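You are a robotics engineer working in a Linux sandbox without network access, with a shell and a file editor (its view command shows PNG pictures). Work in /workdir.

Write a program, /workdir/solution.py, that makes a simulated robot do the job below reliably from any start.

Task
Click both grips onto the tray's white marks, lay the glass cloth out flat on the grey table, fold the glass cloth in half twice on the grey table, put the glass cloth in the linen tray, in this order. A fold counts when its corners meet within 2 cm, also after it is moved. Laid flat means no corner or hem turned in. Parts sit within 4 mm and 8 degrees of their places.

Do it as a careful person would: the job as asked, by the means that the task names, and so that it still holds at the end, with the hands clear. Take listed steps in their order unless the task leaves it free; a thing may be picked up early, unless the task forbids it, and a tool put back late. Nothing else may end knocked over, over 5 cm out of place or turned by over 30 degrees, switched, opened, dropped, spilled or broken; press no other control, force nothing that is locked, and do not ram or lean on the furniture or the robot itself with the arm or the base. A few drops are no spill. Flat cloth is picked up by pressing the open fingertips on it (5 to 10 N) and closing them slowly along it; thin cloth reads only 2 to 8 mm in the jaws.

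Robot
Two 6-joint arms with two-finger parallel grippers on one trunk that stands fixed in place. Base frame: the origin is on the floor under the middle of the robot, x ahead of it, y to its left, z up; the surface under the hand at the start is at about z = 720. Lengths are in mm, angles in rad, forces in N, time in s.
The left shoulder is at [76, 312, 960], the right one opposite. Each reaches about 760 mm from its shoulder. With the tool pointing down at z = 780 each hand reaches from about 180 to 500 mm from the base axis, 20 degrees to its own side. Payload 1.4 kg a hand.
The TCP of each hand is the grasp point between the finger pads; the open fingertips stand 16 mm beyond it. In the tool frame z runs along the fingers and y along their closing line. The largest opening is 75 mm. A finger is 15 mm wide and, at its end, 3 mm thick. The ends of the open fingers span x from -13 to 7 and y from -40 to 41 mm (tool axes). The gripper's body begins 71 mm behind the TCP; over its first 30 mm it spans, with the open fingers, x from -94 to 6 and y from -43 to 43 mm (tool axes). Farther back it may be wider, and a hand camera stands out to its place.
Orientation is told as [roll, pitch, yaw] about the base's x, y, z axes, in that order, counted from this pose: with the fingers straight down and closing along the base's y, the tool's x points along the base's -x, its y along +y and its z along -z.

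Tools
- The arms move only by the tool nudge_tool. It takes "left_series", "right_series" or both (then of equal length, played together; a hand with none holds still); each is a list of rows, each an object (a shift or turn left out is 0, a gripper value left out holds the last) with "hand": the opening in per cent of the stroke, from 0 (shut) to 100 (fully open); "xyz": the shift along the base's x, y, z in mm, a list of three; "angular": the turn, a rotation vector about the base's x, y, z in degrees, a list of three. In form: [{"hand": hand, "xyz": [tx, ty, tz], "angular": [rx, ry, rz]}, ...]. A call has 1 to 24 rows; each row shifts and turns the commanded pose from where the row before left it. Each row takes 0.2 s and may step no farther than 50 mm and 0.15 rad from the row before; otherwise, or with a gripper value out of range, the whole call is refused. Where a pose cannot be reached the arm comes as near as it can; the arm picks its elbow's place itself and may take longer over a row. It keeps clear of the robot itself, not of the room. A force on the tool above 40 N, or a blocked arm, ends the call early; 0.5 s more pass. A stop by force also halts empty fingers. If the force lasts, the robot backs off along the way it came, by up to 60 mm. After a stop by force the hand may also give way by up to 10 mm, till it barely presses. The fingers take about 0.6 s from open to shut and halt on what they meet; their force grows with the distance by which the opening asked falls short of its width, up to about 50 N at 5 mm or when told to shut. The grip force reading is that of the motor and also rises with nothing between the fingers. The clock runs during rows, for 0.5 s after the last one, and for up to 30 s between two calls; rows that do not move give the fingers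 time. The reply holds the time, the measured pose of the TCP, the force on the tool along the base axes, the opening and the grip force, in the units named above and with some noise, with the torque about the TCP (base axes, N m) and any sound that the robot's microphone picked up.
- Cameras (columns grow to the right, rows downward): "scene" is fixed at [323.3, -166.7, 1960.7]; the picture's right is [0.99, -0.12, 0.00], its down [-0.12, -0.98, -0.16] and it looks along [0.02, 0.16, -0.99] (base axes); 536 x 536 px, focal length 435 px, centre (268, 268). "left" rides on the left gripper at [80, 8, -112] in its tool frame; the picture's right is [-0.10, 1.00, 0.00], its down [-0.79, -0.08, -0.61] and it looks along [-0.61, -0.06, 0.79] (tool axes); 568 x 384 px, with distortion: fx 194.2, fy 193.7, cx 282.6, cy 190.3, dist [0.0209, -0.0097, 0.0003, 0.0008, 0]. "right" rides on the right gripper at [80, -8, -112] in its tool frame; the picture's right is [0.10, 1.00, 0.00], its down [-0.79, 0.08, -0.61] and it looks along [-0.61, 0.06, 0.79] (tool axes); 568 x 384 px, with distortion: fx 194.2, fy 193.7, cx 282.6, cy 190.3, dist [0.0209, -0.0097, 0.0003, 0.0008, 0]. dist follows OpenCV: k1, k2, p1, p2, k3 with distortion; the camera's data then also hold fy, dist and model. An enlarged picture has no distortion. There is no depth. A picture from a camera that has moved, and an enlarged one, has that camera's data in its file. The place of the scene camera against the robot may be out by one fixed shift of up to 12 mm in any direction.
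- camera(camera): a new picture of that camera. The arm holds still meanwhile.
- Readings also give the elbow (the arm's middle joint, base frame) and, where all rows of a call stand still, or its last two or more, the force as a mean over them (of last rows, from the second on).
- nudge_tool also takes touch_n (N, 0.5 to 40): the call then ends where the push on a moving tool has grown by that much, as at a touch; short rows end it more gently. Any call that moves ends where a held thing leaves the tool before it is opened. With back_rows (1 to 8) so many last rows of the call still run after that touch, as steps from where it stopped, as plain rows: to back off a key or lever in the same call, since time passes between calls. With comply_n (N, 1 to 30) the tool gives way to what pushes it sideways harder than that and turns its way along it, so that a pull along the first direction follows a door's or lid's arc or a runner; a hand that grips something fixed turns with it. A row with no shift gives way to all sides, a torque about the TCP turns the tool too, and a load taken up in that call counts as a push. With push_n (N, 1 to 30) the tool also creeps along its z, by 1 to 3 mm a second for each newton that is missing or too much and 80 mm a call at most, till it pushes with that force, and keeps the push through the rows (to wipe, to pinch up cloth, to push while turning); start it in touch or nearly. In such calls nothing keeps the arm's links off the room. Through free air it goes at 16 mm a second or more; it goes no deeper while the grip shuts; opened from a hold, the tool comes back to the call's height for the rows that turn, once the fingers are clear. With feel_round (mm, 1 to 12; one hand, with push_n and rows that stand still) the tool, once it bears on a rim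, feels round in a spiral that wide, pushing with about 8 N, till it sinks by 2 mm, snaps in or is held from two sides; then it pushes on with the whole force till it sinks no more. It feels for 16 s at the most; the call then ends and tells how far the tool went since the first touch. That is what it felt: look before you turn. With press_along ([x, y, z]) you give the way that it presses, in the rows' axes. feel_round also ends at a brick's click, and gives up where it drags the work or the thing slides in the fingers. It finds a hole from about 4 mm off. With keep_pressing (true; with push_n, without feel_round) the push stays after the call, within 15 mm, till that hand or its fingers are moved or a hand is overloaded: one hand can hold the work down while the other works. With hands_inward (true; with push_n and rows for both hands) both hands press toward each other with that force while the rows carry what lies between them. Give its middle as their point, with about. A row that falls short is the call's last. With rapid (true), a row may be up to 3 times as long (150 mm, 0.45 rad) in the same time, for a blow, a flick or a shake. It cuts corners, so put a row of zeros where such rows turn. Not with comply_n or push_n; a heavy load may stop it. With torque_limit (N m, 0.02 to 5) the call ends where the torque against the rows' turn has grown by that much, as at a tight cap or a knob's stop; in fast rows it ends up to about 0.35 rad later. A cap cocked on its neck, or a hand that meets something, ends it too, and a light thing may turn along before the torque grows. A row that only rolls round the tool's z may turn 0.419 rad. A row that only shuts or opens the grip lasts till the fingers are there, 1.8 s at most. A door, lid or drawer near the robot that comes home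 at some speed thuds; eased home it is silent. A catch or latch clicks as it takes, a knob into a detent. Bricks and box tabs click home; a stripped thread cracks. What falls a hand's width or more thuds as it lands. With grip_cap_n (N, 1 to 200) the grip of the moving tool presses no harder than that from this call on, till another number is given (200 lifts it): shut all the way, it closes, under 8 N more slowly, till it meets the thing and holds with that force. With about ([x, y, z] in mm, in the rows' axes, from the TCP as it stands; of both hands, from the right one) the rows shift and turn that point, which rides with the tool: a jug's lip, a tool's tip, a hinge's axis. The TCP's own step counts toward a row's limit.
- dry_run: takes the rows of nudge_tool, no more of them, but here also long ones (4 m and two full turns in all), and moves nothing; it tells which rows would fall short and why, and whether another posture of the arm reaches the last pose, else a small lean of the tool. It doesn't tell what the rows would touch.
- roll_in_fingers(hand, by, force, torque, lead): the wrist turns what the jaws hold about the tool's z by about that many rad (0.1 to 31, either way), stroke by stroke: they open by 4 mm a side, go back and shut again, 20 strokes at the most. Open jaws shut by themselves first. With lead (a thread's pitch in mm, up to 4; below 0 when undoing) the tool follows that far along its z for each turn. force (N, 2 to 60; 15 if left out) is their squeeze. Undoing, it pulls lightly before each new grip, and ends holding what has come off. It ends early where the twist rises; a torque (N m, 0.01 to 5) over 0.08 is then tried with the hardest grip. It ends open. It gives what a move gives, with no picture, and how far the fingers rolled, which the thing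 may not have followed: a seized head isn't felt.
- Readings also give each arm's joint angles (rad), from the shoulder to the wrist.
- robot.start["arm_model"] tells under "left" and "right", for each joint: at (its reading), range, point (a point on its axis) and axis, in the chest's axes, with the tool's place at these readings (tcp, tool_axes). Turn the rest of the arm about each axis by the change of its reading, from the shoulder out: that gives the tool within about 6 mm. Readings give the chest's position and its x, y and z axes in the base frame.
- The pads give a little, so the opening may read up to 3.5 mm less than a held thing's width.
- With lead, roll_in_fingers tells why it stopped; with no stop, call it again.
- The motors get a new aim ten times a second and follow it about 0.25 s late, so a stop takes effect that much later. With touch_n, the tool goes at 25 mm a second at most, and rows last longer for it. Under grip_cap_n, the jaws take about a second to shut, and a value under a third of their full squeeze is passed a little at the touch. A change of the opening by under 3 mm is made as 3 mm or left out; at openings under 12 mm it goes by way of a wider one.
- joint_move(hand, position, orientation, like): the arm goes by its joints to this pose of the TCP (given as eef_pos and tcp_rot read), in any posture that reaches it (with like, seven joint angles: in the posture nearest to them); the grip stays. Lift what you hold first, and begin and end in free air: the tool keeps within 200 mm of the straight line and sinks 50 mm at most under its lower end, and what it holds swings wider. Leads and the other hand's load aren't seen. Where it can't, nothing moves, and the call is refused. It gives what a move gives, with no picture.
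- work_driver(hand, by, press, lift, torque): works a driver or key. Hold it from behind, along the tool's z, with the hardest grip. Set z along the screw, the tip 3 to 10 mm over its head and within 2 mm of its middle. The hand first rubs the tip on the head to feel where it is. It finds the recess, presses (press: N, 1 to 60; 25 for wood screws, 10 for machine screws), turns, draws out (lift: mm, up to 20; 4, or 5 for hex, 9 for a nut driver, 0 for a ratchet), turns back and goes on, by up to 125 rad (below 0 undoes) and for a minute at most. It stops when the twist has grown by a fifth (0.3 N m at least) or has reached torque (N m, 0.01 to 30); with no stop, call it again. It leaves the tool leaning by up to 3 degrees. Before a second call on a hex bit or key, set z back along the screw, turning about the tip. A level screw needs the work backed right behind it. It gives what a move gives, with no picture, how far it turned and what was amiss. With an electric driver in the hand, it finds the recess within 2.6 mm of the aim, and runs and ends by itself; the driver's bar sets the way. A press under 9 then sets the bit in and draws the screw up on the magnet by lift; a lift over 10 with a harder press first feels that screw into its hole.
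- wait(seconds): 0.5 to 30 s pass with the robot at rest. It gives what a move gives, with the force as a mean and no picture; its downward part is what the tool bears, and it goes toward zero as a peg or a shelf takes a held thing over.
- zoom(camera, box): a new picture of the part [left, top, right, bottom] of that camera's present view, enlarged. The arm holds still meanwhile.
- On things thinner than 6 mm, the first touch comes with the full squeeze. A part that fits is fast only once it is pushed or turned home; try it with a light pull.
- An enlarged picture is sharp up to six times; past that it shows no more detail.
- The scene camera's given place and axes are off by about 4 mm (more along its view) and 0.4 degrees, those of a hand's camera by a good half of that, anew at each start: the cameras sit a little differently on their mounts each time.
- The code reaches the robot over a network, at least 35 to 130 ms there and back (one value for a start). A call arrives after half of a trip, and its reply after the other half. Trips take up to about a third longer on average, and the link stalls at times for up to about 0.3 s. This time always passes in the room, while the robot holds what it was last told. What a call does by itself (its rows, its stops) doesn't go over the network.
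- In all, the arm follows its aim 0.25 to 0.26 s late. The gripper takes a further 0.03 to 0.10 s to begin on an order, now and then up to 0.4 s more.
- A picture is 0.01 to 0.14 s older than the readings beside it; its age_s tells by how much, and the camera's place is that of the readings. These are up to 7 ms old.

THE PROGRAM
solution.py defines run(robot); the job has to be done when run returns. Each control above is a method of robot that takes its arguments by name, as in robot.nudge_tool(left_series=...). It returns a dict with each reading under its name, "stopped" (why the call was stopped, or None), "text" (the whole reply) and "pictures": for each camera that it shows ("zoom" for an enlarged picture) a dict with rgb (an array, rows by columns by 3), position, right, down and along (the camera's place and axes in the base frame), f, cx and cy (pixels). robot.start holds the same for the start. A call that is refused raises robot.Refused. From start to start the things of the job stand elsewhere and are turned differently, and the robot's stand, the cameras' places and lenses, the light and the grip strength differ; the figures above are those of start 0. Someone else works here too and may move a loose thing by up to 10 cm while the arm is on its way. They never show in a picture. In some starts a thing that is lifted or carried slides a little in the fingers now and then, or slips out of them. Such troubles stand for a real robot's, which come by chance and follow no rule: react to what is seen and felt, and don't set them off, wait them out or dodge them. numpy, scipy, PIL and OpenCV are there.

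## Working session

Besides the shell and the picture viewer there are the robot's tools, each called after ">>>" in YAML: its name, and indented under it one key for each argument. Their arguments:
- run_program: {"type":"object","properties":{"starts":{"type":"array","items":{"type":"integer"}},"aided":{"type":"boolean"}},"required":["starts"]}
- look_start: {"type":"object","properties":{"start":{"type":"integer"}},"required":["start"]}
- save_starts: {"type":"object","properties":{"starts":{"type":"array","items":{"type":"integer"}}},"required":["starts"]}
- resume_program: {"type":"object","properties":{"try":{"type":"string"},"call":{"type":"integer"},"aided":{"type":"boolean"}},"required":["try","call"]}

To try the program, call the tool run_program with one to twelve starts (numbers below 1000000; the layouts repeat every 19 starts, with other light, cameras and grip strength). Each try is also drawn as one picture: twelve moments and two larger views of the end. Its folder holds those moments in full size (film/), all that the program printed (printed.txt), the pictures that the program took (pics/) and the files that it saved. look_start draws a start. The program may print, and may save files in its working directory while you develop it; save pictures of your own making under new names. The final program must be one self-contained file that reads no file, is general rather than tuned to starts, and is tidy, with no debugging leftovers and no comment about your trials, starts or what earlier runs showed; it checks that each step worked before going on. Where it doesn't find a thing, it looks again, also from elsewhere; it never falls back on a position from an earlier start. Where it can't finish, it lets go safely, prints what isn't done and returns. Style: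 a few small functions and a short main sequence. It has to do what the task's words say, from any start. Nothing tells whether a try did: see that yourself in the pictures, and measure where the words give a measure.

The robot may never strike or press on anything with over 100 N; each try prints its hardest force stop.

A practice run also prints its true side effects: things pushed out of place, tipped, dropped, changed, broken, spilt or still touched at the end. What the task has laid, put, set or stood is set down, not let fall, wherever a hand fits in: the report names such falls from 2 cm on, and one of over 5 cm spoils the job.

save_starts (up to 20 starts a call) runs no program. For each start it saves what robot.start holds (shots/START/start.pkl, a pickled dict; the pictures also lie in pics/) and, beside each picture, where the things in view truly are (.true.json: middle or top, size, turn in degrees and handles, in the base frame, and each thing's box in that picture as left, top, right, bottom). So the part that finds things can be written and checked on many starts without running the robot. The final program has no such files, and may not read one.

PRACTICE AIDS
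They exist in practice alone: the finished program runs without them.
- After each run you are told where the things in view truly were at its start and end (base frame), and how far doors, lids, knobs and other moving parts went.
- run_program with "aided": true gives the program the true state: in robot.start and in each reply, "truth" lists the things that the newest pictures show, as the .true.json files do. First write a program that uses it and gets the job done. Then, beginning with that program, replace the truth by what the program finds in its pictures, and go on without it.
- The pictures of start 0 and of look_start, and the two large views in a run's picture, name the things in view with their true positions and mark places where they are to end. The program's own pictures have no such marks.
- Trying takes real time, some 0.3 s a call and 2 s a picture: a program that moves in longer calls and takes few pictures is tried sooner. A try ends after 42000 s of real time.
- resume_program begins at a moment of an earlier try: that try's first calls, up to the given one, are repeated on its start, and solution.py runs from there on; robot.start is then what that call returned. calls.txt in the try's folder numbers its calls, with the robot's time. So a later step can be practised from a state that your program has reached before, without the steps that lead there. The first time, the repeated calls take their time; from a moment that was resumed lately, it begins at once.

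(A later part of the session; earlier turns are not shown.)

```bash
cd /workdir && cat src/5_cloth.py; cat src/6_main.py
```

```text
# ---------------------------------------------------------------- taking hold of the cloth

TOUCH = TABLE + TIP  # the TCP's height when the fingertips stand on the table
PINCH = 42.0  # the opening with which the pinch of a hem begins
INSET = (25.5, 7.5)  # from a corner to its pinch: along the long edge, and inward
NEAR_EDGE = 285.0  # where the spread cloth is to begin, clear of the trunk


def sight_tray(rig, tray):
    """Learn both arms' errors from the tray, in postures like those for the cloth."""
    for hand in HANDS:
        for across, z, degrees, lean in ((-190, 880, 40, 25), (-170, 830, 15, 30)):
            place = tray.point(-110, across, z)
            rig.travel({hand: holding(rig, hand, np.r_[max(place[0], 335), place[1:]], facing(degrees, lean))})
            rig.sight_fingers(hand)
            rig.locate(hand, tray.outline, yellowness)
        park(rig, [hand])


def leaning(rig, hand, place, degrees, leans=(20, 27, 34, 41, 47, 10, 0, -10)):
    """The tool at a place with the first lean that reaches it."""
    for lean in leans:
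        pose = Pose(place, facing(degrees, lean))
        if rig.reaches(hand, pose) and rig.reaches(hand, pose, 12 * UP) and rig.reaches(hand, raised(pose, 90)):
            return pose
    raise Trouble("a place on the cloth is out of reach")


def tilted(rot, way, degrees):
    """A tool's orientation with the wrist tipped along a level way."""
    return turn(np.radians(degrees) * np.cross(UP, way)) @ rot


def holding(rig, hand, place, rot, way=heading(180)):
    """The pose at a place, tilted along a way or leant as little as the reach needs."""
    for tilt, lean in sorted(product(range(-42, 46, 7), range(-25, 46, 5)), key=lambda change: 2 * change[0] ** 2 + change[1] ** 2):
        pose = Pose(place, tilted(rot, way, tilt) @ turn([0.0, -np.radians(lean), 0.0]))
        if rig.reaches(hand, pose):
            if tilt or lean: print("      holding", hand, place, tilt, lean)  # DEV
            return pose
    raise Trouble("a place for the cloth is out of reach")


def through(*stages):
    return {h: [stage[h] for stage in stages] for h in stages[0]}


def approach(rig, cloth, goals, opening):
    """Come over a cloth that lies level, and match the hands' pictures to it."""
    rig.jaws(list(goals), opening)
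    rig.travel({h: holding(rig, h, goal.pos + 120 * UP, goal.rot) for h, goal in goals.items()})
    for hand in goals:
        rig.locate(hand, cloth.outline, greenness)
    rig.move({h: raised(goal, 50) for h, goal in goals.items()})
    for hand in goals:
        rig.locate(hand, cloth.outline, greenness)


def bear_down(rig, goals, force):
    """Press the open fingertips down till they have found the table's height and slope; gives the poses in which they rest."""
    rig.settle({h: raised(goal, 8) for h, goal in goals.items()})
    rig.move({h: raised(goal, 1) for h, goal in goals.items()}, step=8)
    for _ in range(4):
        with suppress(Trouble):
            rig.press(goals, force)
        misses = [rig.rests_at(h, goal) for h, goal in goals.items()]
        print("      felt", [(round(m[0], 1), round(np.degrees(m[1]), 2)) for m in misses], [rig.now[h + "_contact_force"][2] for h in goals], [rig.pose(h).pos - goal.pos for h, goal in goals.items()])  # DEV
        goals = {h: Pose(at(rig.pose(h).pos, goal.pos[2]), goal.rot) for h, goal in goals.items()}
        if all(abs(slope) < 0.008 and abs(height) < 2 for height, slope in misses):
            break
    return goals


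def pinch(rig, goals, force=10, gather=32):
    """Press the open fingertips on the cloth, gather a pleat, take it with the weight off and lift it a little; gives the poses of the pinch."""
    goals = bear_down(rig, goals, 12)
    peek(rig, goals, "pressed")  # DEV
    narrow = max(max(rig.width(h) for h in goals) - gather, 13)
    for _ in range(6):
        with suppress(Trouble):  # a call may end as the cloth shifts under the fingers
            rig.press(goals, force)
            rig.jaws(list(goals), *np.arange(max(rig.width(h) for h in goals) - 7, narrow + 3, -7), narrow)
            break
    peek(rig, goals, "gathered")  # DEV
    with suppress(Trouble):
        rig.move({h: raised(goal, 1.5) for h, goal in goals.items()}, step=8)
    for _ in range(3):
        with suppress(Trouble):
            rig.jaws(list(goals), 0)
            break
    print("      shut", [rig.pose(h).pos - goal.pos for h, goal in goals.items()])  # DEV
    with suppress(Trouble):
        rig.move({h: raised(goal, 22) for h, goal in goals.items()}, step=15)
    peek(rig, goals, f"pinched {[rig.width(h) for h in goals]}")  # DEV
    return goals


def check_hold(rig, hands, layers=1):
    if min(rig.width(h) for h in hands) < 1.8 * layers - 0.9:
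        raise Trouble("the fingers do not hold the cloth")


def smooth_out(rig, goals, outward):
    """Set pinched hems down, and open the fingers on them so that the outer ones iron the pleats flat."""
    rig.settle({h: raised(goal, 8) for h, goal in goals.items()}, within=2, tries=2)
    rig.move({h: raised(goal, 1) for h, goal in goals.items()}, step=8)
    rig.press(goals, 5)
    openings = np.linspace(14, PINCH, 4)
    paths = {h: [Pose(goal.pos + opening / 2 * outward[h], goal.rot) for opening in openings] for h, goal in goals.items()}
    rig.move(paths, load=5 * UP, openings=openings)
    peek(rig, goals, "opened")  # DEV
    rig.move({h: [raised(rig.pose(h), height) for height in (0, 45)] for h in goals}, step=12)


# ---------------------------------------------------------------- spreading

def outward_of(corner):
    return side_of(corner.hand) * heading(corner.inward + 90)


def corner_pose(rig, hand, corner, inset=INSET):
    return leaning(rig, hand, at(corner.place - inset[0] * outward_of(corner) + inset[1] * heading(corner.inward), TOUCH), corner.inward)


def close_look(rig, hand, corner, within):
    """Find a corner again in the hand's picture."""
    view = rig.glance(hand)
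    seen = find_corners(view, corner.place, within + 45, corner.inward + np.arange(-15, 16, 3), step=0.5 if within < 30 else 1.0, by_stripe=0)
    print("   near", hand, [(round(float(k.score), 2), (k.place - corner.place)[:2].round(1).tolist(), int(k.inward), k.hand, k.hemmed) for k in seen]); save("close", view.image)  # DEV
    seen = [other for other in seen if other[3:] == corner[3:] and norm(other.place - corner.place) < within]
    if not seen:
        raise Trouble("the corner is no longer there")
    return seen[0]


def take_corner(rig, hand, corner):
    """Pinch up the hem next to a corner, with the outer finger just on its edge."""
    rig.jaws([hand], 62)
    rig.travel({hand: raised(corner_pose(rig, hand, corner), 90)})
    for _ in range(3):
        rig.jaws([hand], 62)
        rig.move({hand: raised(corner_pose(rig, hand, corner), 55)})
        corner = close_look(rig, hand, corner, 45)
        rig.settle({hand: raised(corner_pose(rig, hand, corner), 8)}, within=1.5)
        corner = close_look(rig, hand, corner, 15)
        rig.jaws([hand], PINCH)
        goals = pinch(rig, {hand: corner_pose(rig, hand, corner)})
        if 1.2 < rig.width(hand) < 3.3:
            return goals[hand]
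        smooth_out(rig, goals, {hand: outward_of(corner)})
    raise Trouble("a corner would not be pinched")


def draw_out(rig, hand, corner, target):
    """Slide a corner to another place under the open fingertips, and turn it square to the robot."""
    rig.jaws([hand], 24)
    rig.travel({hand: raised(corner_pose(rig, hand, corner), 90)})
    rig.move({hand: raised(corner_pose(rig, hand, corner), 55)})
    bear_down(rig, {hand: corner_pose(rig, hand, close_look(rig, hand, corner, 45), (23, 13))}, 8)
    rig.move({hand: leaning(rig, hand, at(target, TOUCH), 0)}, step=12, load=7 * UP)
    peek(rig, [hand], "slid")  # DEV
    rig.move({hand: [raised(rig.pose(hand), height) for height in (0, 45)]}, step=12)
    park(rig, [hand])


def tighten(rig, stage, span, most):
    """Draw the hands apart till the cloth holds them back; gives the span that keeps it just taut."""
    for span in np.arange(span + 12, most, 12):
        rig.move(stage(span), step=10)
        reached = (rig.pose("left").pos - rig.pose("right").pos)[1]
        if span - reached > 14:
            break
    print("   span", span, round(reached, 1))  # DEV
    return reached + 5


def hang_and_lay(rig, corners, middle):
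    """Lift the cloth by two corners till it hangs free, and draw it down over the table."""
    first = take_corner(rig, "right", corners["right"])
    rig.move({"right": Pose(first.pos - 20 * outward_of(corners["right"]) + 15 * UP, first.rot)}, step=15)
    take_corner(rig, "left", corners["left"])

    def both(x, height, lean, span):
        return {h: Pose(np.array([x, middle + side_of(h) * span / 2, TOUCH + height]), facing(0, lean)) for h in HANDS}

    def furthest(xs, height, lean):
        return next(x for x in xs if all(rig.reaches(h, pose) for h, pose in both(x, height, lean, span).items()))

    span = LONG - 2 * INSET[0] - PINCH - 20
    far, end = furthest(range(720, 400, -10), SHORT, 82) - 8, furthest(range(int(NEAR_EDGE), 400, 5), 0, 0) + INSET[1]
    rig.move(through(both(430, 170, 45, span - 15), both(540, SHORT, 68, span), both(far, SHORT, 82, span)), step=25)
    span = tighten(rig, lambda span: both(far, SHORT, 82, span), span, LONG - 20)
    peek(rig, [], f"hang {far} {end}")  # DEV
    rig.move(through(both(far, SHORT - 35, 80, span), both(end + 90, 90, 30, span), both(end + 5, 30, 3, span), both(end, 18, 0, span)), step=20)
    smooth_out(rig, both(end + 2, 0, 0, span), {h: side_of(h) * heading(90) for h in HANDS})
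    park(rig)


def spread_further(rig, cloth, middle):
    """Take one step toward a flat cloth."""
    corners = corner_pair(cloth.corners(), 0)
    if not corners:
        raise Trouble("no two corners lie open")
    left = corners["left"]
    if norm(left.place - corners["right"].place) < 300:
        target = left.place + 130 * heading(left.inward + 135)
        draw_out(rig, "right", left, (max(target[0], 350), target[1]))
    else:
        hang_and_lay(rig, corners, middle)


# ---------------------------------------------------------------- folding

def stripe_border(view, place, line, reach=20):
    """The point near a place where, going along a bearing, the green gives way to a stripe."""
    points = grid(at(place, CLOTH_LEVEL - 1), (reach, 6), line, 0.25)
    green = (view.sample(points, greenness) > 0).mean(1) > 0.5
    ends = np.nonzero(green[:-1] & ~green[1:])[0]
    if not len(ends):
        raise Trouble("a stripe is not in sight")
    return points[ends[0], 24]


def lopsidedness(rig, hand, line):
    """How much more cloth lies beyond a pinch of the middle line than before it."""
    view, place = rig.glance(hand), rig.pose(hand).pos
    far, near = (stripe_border(view, place + 55 * heading(way), way, 35) for way in (line, line + 180))
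    print("      lopsided", hand, round((far - place) @ heading(line), 1), round((near - place) @ heading(line), 1))  # DEV
    return (far + near - 2 * place) @ heading(line) - STRIPE


def first_fold(rig, cloth, flat, middle):
    """Lift the long middle line till both halves hang together, and draw them down away from the robot."""
    ends = {h: flat[h].mean(0) for h in HANDS}
    line = bearing(ends["left"] - ends["right"]) - 90
    goals = {h: leaning(rig, h, at(ends[h] - 14 * side_of(h) * heading(line + 90), TOUCH), line - 90 * side_of(h), (10, 0, 20)) for h in HANDS}
    approach(rig, cloth, goals, 48)
    rig.settle({h: raised(goal, 9) for h, goal in goals.items()})
    goals = pinch(rig, {h: Pose(at(stripe_border(rig.glance(h), goal.pos, line), TOUCH), goal.rot) for h, goal in goals.items()})
    check_hold(rig, HANDS)
    with suppress(Trouble): print("   LOPSIDED", [round(lopsidedness(rig, h, line), 1) for h in HANDS])  # DEV
    span, end = norm(goals["left"].pos - goals["right"].pos) + 4, 500

    def both(x, height):
        places = {h: np.array([x, middle + side_of(h) * span / 2, TOUCH + height]) for h in HANDS}
        return {h: holding(rig, h, places[h], facing(-90 * side_of(h), 10)) for h in HANDS}

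    rig.move(through(both(460, 185), both(end - 230, 175)), step=20)
    peek(rig, [], "hang")  # DEV
    rig.move(through(both(end - 195, 135), both(end - 145, 122), both(end - 90, 75), both(end - 16, 20), both(end, 9)), step=15)
    rig.move(through(*(both(end + opening / 2, 8) for opening in (16, 32, 48))), openings=(16, 32, 48))
    rig.move(through(both(end + 24, 9), both(end + 22, 55)), step=15)
    park(rig)


def strip_end(rig, guess, degrees):
    """The middle of the folded cloth's end that lies near a place, looking along the cloth toward it."""
    points = grid(at(guess, CLOTH_LEVEL), (50, 110), degrees)
    green = rig.look(guess, 120).sample(points, greenness) > 0
    across = green[:10].mean(0) > 0.8
    if across.sum() < 40:
        raise Trouble("the cloth's end is not in sight")
    last = len(green) - 1 - green[::-1, across].argmax(0)
    print("      end", last[::14] - 50)  # DEV
    return points[int(np.median(last)), 110]


def second_fold(rig, cloth):
    """Sweep up both layers of the strip's right end and roll it over onto the left one, till the fold lies at the middle."""
    centre, size, line = cloth.box()
    line = wrap(line - 90, 180)
    way, across, half = heading(line + 90), heading(line), size[0] / 2
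    start = at(centre - half * way, TOUCH)

    def over(forward, height, tilt=0.0):
        return {"right": holding(rig, "right", start + forward * way + height * UP, tilted(facing(line, 15), -way, tilt), -way)}

    def stripe_at(forward):
        return (stripe_border(rig.glance("right"), start + forward * way, line, 35) - rig.pose("right").pos) @ across

    approach(rig, cloth, over(19, 1, 2.4), 52)
    rig.settle(over(19, 9, 2.4))
    stripe = stripe_at(25) + rig.pose("right").pos @ across
    stripe -= pinch(rig, over(19, 1, 2.4))["right"].pos @ across
    check_hold(rig, ["right"], layers=2)
    far = strip_end(rig, centre + half * way, line + 90)
    rig.move(through(over(70, 70), over(160, 140), over(half, 175)), step=20)
    start = at(far - 2 * half * way, TOUCH)
    rig.move(over(2 * half - 150, 125), step=15)
    forward = 2 * half - 66
    for _ in range(5):
        aside = stripe_at(2 * half - 20) - stripe
        start = start + ((rig.pose("right").pos - start) @ across + aside) * across
        rig.move(over(forward, 60), step=15)
        excess = (far - strip_end(rig, far - half * way, line - 90)) @ way - half + 3
        print("   at", round(forward - 2 * half), "excess", round(excess, 1), "aside", round(aside, 1), "stripe", round(stripe, 1))  # DEV
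        if excess < 2.5:
            break
        forward += np.clip(1.5 * excess, 7, 30)
    start = start + (stripe_at(2 * half - 20) - stripe) * across
    rig.move(over(forward + 6, 18), step=12)
    print("   aside", round(stripe_at(2 * half - 15) - stripe, 1))  # DEV
    rig.jaws(["right"], 14, 30, 30)
    peek(rig, ["right"], "opened")  # DEV
    rig.move(through(over(forward + 41, 16), over(forward + 47, 35), over(forward + 47, 70)), step=10)
    park(rig, ["right"])


def uncurl(rig, cloth):
    """Pin the packet with one finger, stroke its curled corners down with the other, and bend them the other way."""
    centre, size, line = cloth.box()
    line = wrap(line - 90, 180)
    way = heading(line + 90)
    end = strip_end(rig, centre + size[0] / 2 * way, line + 90)
    pin = leaning(rig, "left", at(end - 75 * way - 55 * heading(line), TOUCH + 4), line, (15, 20, 27, 10))

    def opened(opening, lift=0.0):
        return {"left": Pose(pin.pos + opening / 2 * way + lift / 2 * UP, tilted(pin.rot, -way, np.degrees(lift / opening)))}

    def stroke(openings, force, lift=0.0):
        with suppress(Trouble):
            rig.move(through(*(opened(opening, lift * min(1, opening / 25 - 0.6)) for opening in openings)), load=force * UP, openings=openings)

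    approach(rig, cloth, opened(26), 26)
    pin = Pose(bear_down(rig, opened(26), 8)["left"].pos - 13 * way, pin.rot)
    stroke(np.linspace(26, 62, 6), 6, lift=3.5)
    with suppress(Trouble):
        rig.press(opened(62), 11)
    stroke((55, 48, 41, 34), 11)
    peek(rig, ["left"], "gathered")  # DEV
    stroke((42, 50, 58), 7)
    rig.move({"left": [raised(rig.pose("left"), height) for height in (0, 45)]}, step=12)
    peek(rig, ["left"], "up")  # DEV
    park(rig, ["left"])


# ---------------------------------------------------------------- putting it away

def stow(rig, cloth, tray):
    """Sweep up all four layers at their loose end, let them hang, and draw them down into the tray."""
    centre, size, line = cloth.box()
    line = wrap(line - 90, 180)
    way = heading(line + 90)
    end = strip_end(rig, centre + size[0] / 2 * way, line + 90)
    upright = leaning(rig, "left", at(end - 28 * way - 25 * heading(line), TOUCH + 2), line, (10, 0, 20))
    goals = {"left": Pose(upright.pos, tilted(upright.rot, way, 3.5))}
    rig.travel({"right": Pose(np.array([340.0, -335.0, 1020.0]), facing(0, 28))})
    approach(rig, cloth, goals, STROKE)
    start = pinch(rig, goals, force=13)["left"].pos
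    check_hold(rig, ["left"], layers=3)

    def carried(place, degrees, tilt):
        ahead = heading(degrees + 90)
        return holding(rig, "left", place, tilted(turn(np.radians(degrees - line) * UP) @ upright.rot, ahead, tilt), ahead)

    def over(along, height, tilt):
        return carried(tray.point(along, -20, FLOOR + TIP + height), tray.yaw + 90, tilt)

    rig.move({"left": [carried(start - 35 * way + 100 * UP, line, 5), carried(start - 100 * way + 265 * UP, line, 25),
                       carried(at((start + tray.point(60, 0, 0)) / 2, TOUCH + 285), 45, 25), over(60, 275, 25), over(125, 255, 25)]}, step=20)
    peek(rig, ["left"], "hang")  # DEV
    rig.move({"left": [over(120, 200, 20), over(82, 170, 15), over(-55, 55, -5), over(-60, 36, -15)]}, step=15)
    peek(rig, ["left"], "low")  # DEV
    rig.move({"left": [over(-60 - opening / 2, 36, -15) for opening in (20, 40, 60)]}, openings=(20, 40, 60))
    rig.move({"left": [over(-90, 37, -15), over(-90, 90, -5)]}, step=15)
    park(rig)


# ---------------------------------------------------------------- the job

def fold_and_stow(rig):
    """Look at the cloth and take the step that its shape calls for, till it lies folded in the tray."""
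    sight_tray(rig, find_tray(rig))
    folds = 0
    for _ in range(9):
        try:
            tray, cloth = find_tray(rig), Cloth(rig)
            dump(rig)  # DEV
            centre, size, line = cloth.box()
            middle = min(-60, tray.right_edge() - 300)
            print("   box", centre, np.array(size), round(line, 1), "folds", folds)  # DEV
            if folds >= 2 and np.abs(np.array(size) - (250, 152)).max() < 30:
                if tray.level_under(centre) == FLOOR:
                    return
                if folds == 2:
                    folds = 3
                    print("STEP uncurl")  # DEV
                    uncurl(rig, cloth)
                    continue
                print("STEP stow")  # DEV
                stow(rig, cloth, tray)
            elif folds and np.abs(np.array(size) - (494, 155)).max() < 30:
                folds = 2
                print("STEP fold2")  # DEV
                second_fold(rig, cloth)
            elif flat := cloth.flat_corners():
                folds = 1
                print("STEP fold1")  # DEV
                first_fold(rig, cloth, flat, middle)
            else:
                if folds: raise SystemError  # DEV
                folds = 0
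                print("STEP spread")  # DEV
                spread_further(rig, cloth, middle)
        except Trouble as trouble:
            print(f"Looking again: {trouble}.")
            if "no two corners" in str(trouble): break  # DEV
            let_go(rig, HANDS)
        except SystemError: break  # DEV
    raise Trouble("the cloth is not folded in the tray")


def run(robot):
    rig = Rig(robot)
    try:
        park(rig)
        fit_grips(rig)
        fold_and_stow(rig)
    except Trouble as trouble:
        builtins.print("FAILED", trouble)  # DEV
        let_go(rig, HANDS)
```

```bash
cd /workdir && cat dev/c4.py; echo ------; cat dev/c5.py; echo ------; cat dev/c6.py; echo -----; cat x4.py; cat s.sh; cat b.sh; cat st.py
```

```text
BOX[:] = [130, 40, 440, 260]
def wedge(place, degrees, tilt, opening):
    rot = tilted(facing(degrees, 0), heading(degrees + 90), tilt)
    return {"left": Pose(place - TIP * rot[:, 2] - (opening / 2 + 3) * rot[:, 1], rot)}

def arch(rig, back=85, narrow=45, opening=50, depth=18, tilt=45):
    tray, cloth = find_tray(rig), Cloth(rig)
    centre, size, line = cloth.box()
    line = wrap(line - 90, 180)
    way = heading(line + 90)
    end = strip_end(rig, centre + size[0] / 2 * way, line + 90) - 10 * heading(line)
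    goals = {"right": Pose(at(end - back * way, TOUCH + 4), facing(line + 90, 35))}
    approach(rig, cloth, goals, STROKE)
    goals = bear_down(rig, goals, 10)
    shift = max(0, end[1] + 140 - tray.right_edge())
    print("   shift", shift)
    goals = {"right": Pose(goals["right"].pos - shift * way, goals["right"].rot)}
    rig.move(goals, step=15, load=9 * UP)
    end = rig.pose("right").pos + back * way
    peek(rig, ["right"], "slid")
    rig.jaws(["right"], *np.linspace(STROKE, narrow, 6)[1:])
    peek(rig, ["right"], "arched")
    def scoop(inside, opening, z):
        return wedge(at(end - inside * way, TABLE + z), line, tilt, opening)
    rig.jaws(["left"], opening)
    rig.travel(scoop(-60, opening, 90))
    rig.settle(scoop(-35, opening, 6))
    peek(rig, ["left"], "before")
    rig.settle(scoop(depth, opening, 2), within=2)
    peek(rig, ["left"], "under")
    openings = np.linspace(opening, 12, 4)[1:]
    with suppress(Trouble):
        rig.move(through(*(scoop(depth, o, z) for o, z in zip(openings, (7, 10, 12)))), openings=openings)
    rig.jaws(["left"], 0)
    peek(rig, ["left"], f"shut {rig.width('left')}")
    rig.jaws(["right"], *np.linspace(narrow, STROKE, 4)[1:])
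    rig.move({"right": [raised(rig.pose("right"), 0), Pose(rig.pose("right").pos - 20 * way + 45 * UP, goals["right"].rot)]}, step=12)
    rig.travel({"right": Pose(np.array([340.0, -335.0, 1020.0]), facing(0, 28))})
    peek(rig, ["left"], f"free {rig.width('left')}")
    check_hold(rig, ["left"], 2.4)
    start = rig.pose("left").pos

    def carried(place, degrees, tilt):
        ahead = heading(degrees + 90)
        return holding(rig, "left", place, tilted(facing(degrees, 0), ahead, tilt), ahead)

    def over(along, height, tilt):
        return carried(tray.point(along, -10, FLOOR + TIP + height), tray.yaw + 90, tilt)

    rig.move({"left": [carried(start - 35 * way + 100 * UP, line, 35), carried(at(start - 100 * way, TOUCH + 285), line, 25),
                       carried(at((start + tray.point(60, 0, 0)) / 2, TOUCH + 300), 45, 25), over(60, 295, 25), over(125, 275, 25)]}, step=20)
    peek(rig, ["left"], "hang")
    rig.move({"left": [over(120, 220, 20), over(75, 185, 15), over(-60, 70, 15)]}, step=15)
    peek(rig, ["left"], "70")
    rig.move({"left": [over(-90, 40, 15), over(-100, 18, 20)]}, step=12)
    peek(rig, ["left"], "low")
    rig.move({"left": [over(-100 - o / 2, 18, 20) for o in (16, 30)]}, openings=(16, 30))
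    peek(rig, ["left"], "open")
    rig.move({"left": [over(-130, 40, 15), over(-130, 90, 5)]}, step=15)
    park(rig)
------
BOX[:] = [130, 40, 440, 260]
def wedge(place, degrees, tilt, opening):
    rot = tilted(facing(degrees, 0), heading(degrees + 90), tilt)
    return {"left": Pose(place - TIP * rot[:, 2] - (opening / 2 + 3) * rot[:, 1], rot)}

def arch(rig, back=55, opening=46, tilt=52):
    tray, cloth = find_tray(rig), Cloth(rig)
    centre, size, line = cloth.box()
    line = wrap(line - 90, 180)
    way, across = heading(line + 90), heading(line)
    end = strip_end(rig, centre + size[0] / 2 * way, line + 90) - 10 * across
    goals = {"right": Pose(at(end - back * way, TOUCH + 4), facing(line + 90, 35))}
    approach(rig, cloth, goals, STROKE)
    goals = bear_down(rig, goals, 10)
    shift = max(0, end[1] + 215 - tray.right_edge())
    goals = {"right": Pose(goals["right"].pos - shift * way, goals["right"].rot)}
    rig.move(goals, step=15, load=9 * UP)
    end = rig.pose("right").pos + back * way
    def scoop(inside, aside, opening, z):
        return wedge(at(end - inside * way + aside * across, TABLE + z), line, tilt, opening)
    rig.jaws(["left"], opening)
    rig.travel(scoop(-60, 60, opening, 90))
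    rig.settle(scoop(-30, 60, opening, 8))
    rig.press(scoop(-30, 60, opening, 0), 4)
    print("   rests", rig.pose("left").pos - scoop(-30, 60, opening, 0)["left"].pos, np.degrees(turn_between(scoop(-30, 60, opening, 0)["left"].rot, rig.pose("left").rot)))
    for narrow in (75, 62, 54, 46):
        rig.jaws(["right"], narrow + 4, narrow) if narrow < 75 else None
        view = rig.glance("left")
        save("peek", view.image)
        save("peek", view.sample(grid(at(end, TABLE), (50, 100), line + 90, 0.5)))
    peek(rig, ["right"], "arched")
    rig.jaws(["right"], 55, 65, 75)
    park(rig)
------
BOX[:] = [130, 40, 440, 260]
def wedge(place, degrees, tilt, opening):
    rot = tilted(facing(degrees, 0), heading(degrees + 90), tilt)
    return {"left": Pose(place - TIP * rot[:, 2] - (opening / 2 + 3) * rot[:, 1], rot)}

def slide(rig, cloth, goal):
    centre, size, line = cloth.box()
    line = wrap(line - 90, 180)
    start = holding(rig, "right", at(centre, TOUCH + 4), facing(line + 45, 10))
    approach(rig, cloth, {"right": start}, 20)
    rig.settle({"right": raised(start, 8)}, within=2, tries=2)
    rig.move({"right": raised(start, 1)}, step=8)
    rig.press({"right": start}, 6)
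    rig.move({"right": holding(rig, "right", at(goal, TOUCH + 4), facing(45, 10))}, step=15, load=6 * UP)
    rig.move({"right": [raised(rig.pose("right"), height) for height in (0, 45)]}, step=12)
    park(rig, ["right"])

def lift(rig, back=45, wide=56, up=55, opening=50, depth=20, tilt=45, grip=78):
    tray = find_tray(rig)
    slide(rig, Cloth(rig), (420, tray.right_edge() - 123 - 150))
    cloth = Cloth(rig)
    centre, size, line = cloth.box()
    line = wrap(line - 90, 180)
    way, across = heading(line + 90), heading(line)
    end = strip_end(rig, centre + size[0] / 2 * way, line + 90)
    crease = strip_end(rig, end - 115 * way + 76 * across, line)
    corner = end + ((crease - end) @ across) * across
    def scoop(inside, opening, z):
        return wedge(at(corner - (165 - grip) * across - inside * way, TABLE + z), line, tilt, opening)
    approach(rig, cloth, scoop(-40, opening, 0), opening)
    rig.move(scoop(-90, opening, 60))
    goals = {"right": Pose(at(corner - back * way - (wide / 2 - 8) * across, TOUCH + 2), tilted(facing(line + 90, 35), across, np.degrees(4.5 / wide)))}
    approach(rig, cloth, goals, wide)
    goals = bear_down(rig, goals, 12)
    peek(rig, ["right"], "pressed")
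    with suppress(Trouble):
        rig.jaws(["right"], *np.arange(wide - 7, 12, -7))
    peek(rig, ["right"], "gathered")
    with suppress(Trouble):
        rig.jaws(["right"], 0)
    held = Pose(goals["right"].pos + up * UP, goals["right"].rot)
    rig.move({"right": held}, step=12)
    peek(rig, ["right"], f"lifted {rig.width('right')}")
    rig.settle(scoop(-35, opening, 6))
    peek(rig, ["left"], "before")
    rig.settle(scoop(depth, opening, 3), within=2)
    peek(rig, ["left"], "under")
    openings = np.linspace(opening, 12, 4)[1:]
    with suppress(Trouble):
        rig.move(through(*(scoop(depth, o, z) for o, z in zip(openings, (7, 10, 12)))), openings=openings)
    rig.jaws(["left"], 0)
    rig.jaws(["right"], 20, 35)
    peek(rig, ["left"], f"shut {rig.width('left')}")
    rig.move({"right": Pose(held.pos - 30 * way + 45 * UP, held.rot)}, step=12)
    rig.travel({"right": Pose(np.array([340.0, -335.0, 1020.0]), facing(0, 28))})
    peek(rig, ["left"], f"free {rig.width('left')}")
    check_hold(rig, ["left"], 2)
    carry(rig, tray, line)

def carry(rig, tray, line):
    start, way = rig.pose("left").pos, heading(line + 90)

    def carried(place, degrees, tilt):
        ahead = heading(degrees + 90)
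        return holding(rig, "left", place, tilted(facing(degrees, 0), ahead, tilt), ahead)

    def over(along, height, tilt):
        return carried(tray.point(along, -10, FLOOR + TIP + height), tray.yaw + 90, tilt)

    rig.move({"left": [carried(start - 35 * way + 100 * UP, line, 35), carried(at(start - 100 * way, TOUCH + 285), line, 25),
                       carried(at((start + tray.point(60, 0, 0)) / 2, TOUCH + 300), 45, 25), over(60, 295, 25), over(125, 275, 25)]}, step=20)
    peek(rig, ["left"], "hang")
    rig.move({"left": [over(120, 220, 20), over(75, 185, 15), over(-60, 70, 15)]}, step=15)
    peek(rig, ["left"], "70")
    rig.move({"left": [over(-90, 40, 15), over(-100, 18, 20)]}, step=12)
    rig.move({"left": [over(-100 - o / 2, 18, 20) for o in (16, 30)]}, openings=(16, 30))
    peek(rig, ["left"], "open")
    rig.move({"left": [over(-130, 40, 15), over(-130, 90, 5)]}, step=15)
    park(rig)
-----
#!/usr/bin/env python3
# x4.py devfile TESTS RUN:n [RUN:n ...] : builds with these states (picked by time), prints the calls to resume at
import sys, re, subprocess
dev, tests, *specs = sys.argv[1:]
states = {}
for spec in specs:
    run, n = spec.split(":")
    lines = [l for l in open(f"runs/{run}/log.txt") if l.startswith("STATE")]
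    line = lines[int(n) - 1 if int(n) > 0 else int(n)]
    t = float(line.split()[1]); state = eval(line[line.index("["):line.rindex("]") + 1])
    best = None
    for l in open(f"runs/{run}/calls.txt"):
        p = l.split()
        try:
            if float(p[1]) <= t + 0.001 and p[3] == "nudge_tool": best = p
        except (ValueError, IndexError): pass
    states[t] = state
    print(run, "resume at", best[:4])
open("dev/_v.py", "w").write(open(f"dev/{dev}.py").read() + f"\nSTATES = {states}\nTESTS = {tests}\n" + '''
def run(robot):
    rig = Rig(robot)
    restore(rig, STATES[min(STATES, key=lambda t: abs(t - rig.now["t"]))])
    try:
        TESTS(rig)
    except (Trouble, IndexError, TypeError, StopIteration) as t:
        import traceback; print(traceback.format_exc()[-600:])
        builtins.print("FAILED", repr(t))
        let_go(rig, HANDS)
    print("   box", Cloth(rig).box()); dump(rig)
''')
print(subprocess.run(["./b.sh", "dev/_v.py"], capture_output=True, text=True).stdout.split("\n")[0])
#!/bin/bash
# s.sh [cols] [width]: short log and montage of the latest run
R=$(ls runs | sort | tail -1 | cut -c1-3); ./l.sh $R "felt\|  end \|note\|box\|shut"; python3 mont.py m.png ${1:-5} ${2:-320} $(ls runs/${R}_*/d*peek.png 2>/dev/null) $(ls runs/${R}_*/d*cloth.png | tail -1)
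#!/bin/bash
./mk.sh src/1_core.py src/0_dev.py src/2_vision.py src/3_tray.py src/4_see.py src/5_cloth.py "$@"
#!/usr/bin/env python3
# st.py NNN... : one line per step of each try
import sys, glob, re, numpy as np
for n in sys.argv[1:]:
    for d in sorted(glob.glob(f"runs/{n}_start*"), key=lambda d: int(d.split("start")[1])):
        out, step, extra, t = [], "grips", [], ""
        for l in open(d + "/log.txt"):
            if l.startswith("STEP"): step = l.split()[1]; extra = []
            elif "peek pinched" in l: extra.append("w" + re.search(r"\[(.*?)\]", l).group(1).replace(", ", "/"))
            elif "LOPSIDED" in l: extra.append("lop" + "/".join(re.findall(r"-?\d+\.\d", l.replace("float64", ""))))
            elif l.startswith("Looking again"): extra.append("!" + l[15:60].strip())
            elif l.startswith("STATE"): t = l.split()[1]
            elif "TRUE cloth" in l and step:
                c = np.array(eval(l[l.index("[["):l.index("]]") + 2])); op = float(l[l.index("]]") + 2:].split()[0]); top = float(l[l.index("]]") + 2:].split()[1])
                D = lambda i, j: np.linalg.norm(c[i] - c[j])
                if step == "spread": r = f"{op} h{top - 720:.0f}"
                elif step == "fold1": r = f"{(c[0] - c[1]).tolist()}{(c[3] - c[2]).tolist()} {D(0,1):.0f}/{D(3,2):.0f}".replace(" ", "", 4)
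                elif step == "grips": r = ""
                else: r = f"{(c[0] - c[3]).tolist()}{(c[1] - c[2]).tolist()} {D(0,3):.0f}/{D(1,2):.0f}|{D(0,1):.0f}/{D(3,2):.0f}|{D(0,2):.0f}/{D(1,3):.0f}".replace(" ", "", 4)
                out.append(" ".join([step, *extra, r]).strip()); step = None
        if step: out.append(" ".join([step, *extra, "?"]))
        print(d[5:], "t", t, " ; ".join(out))
```

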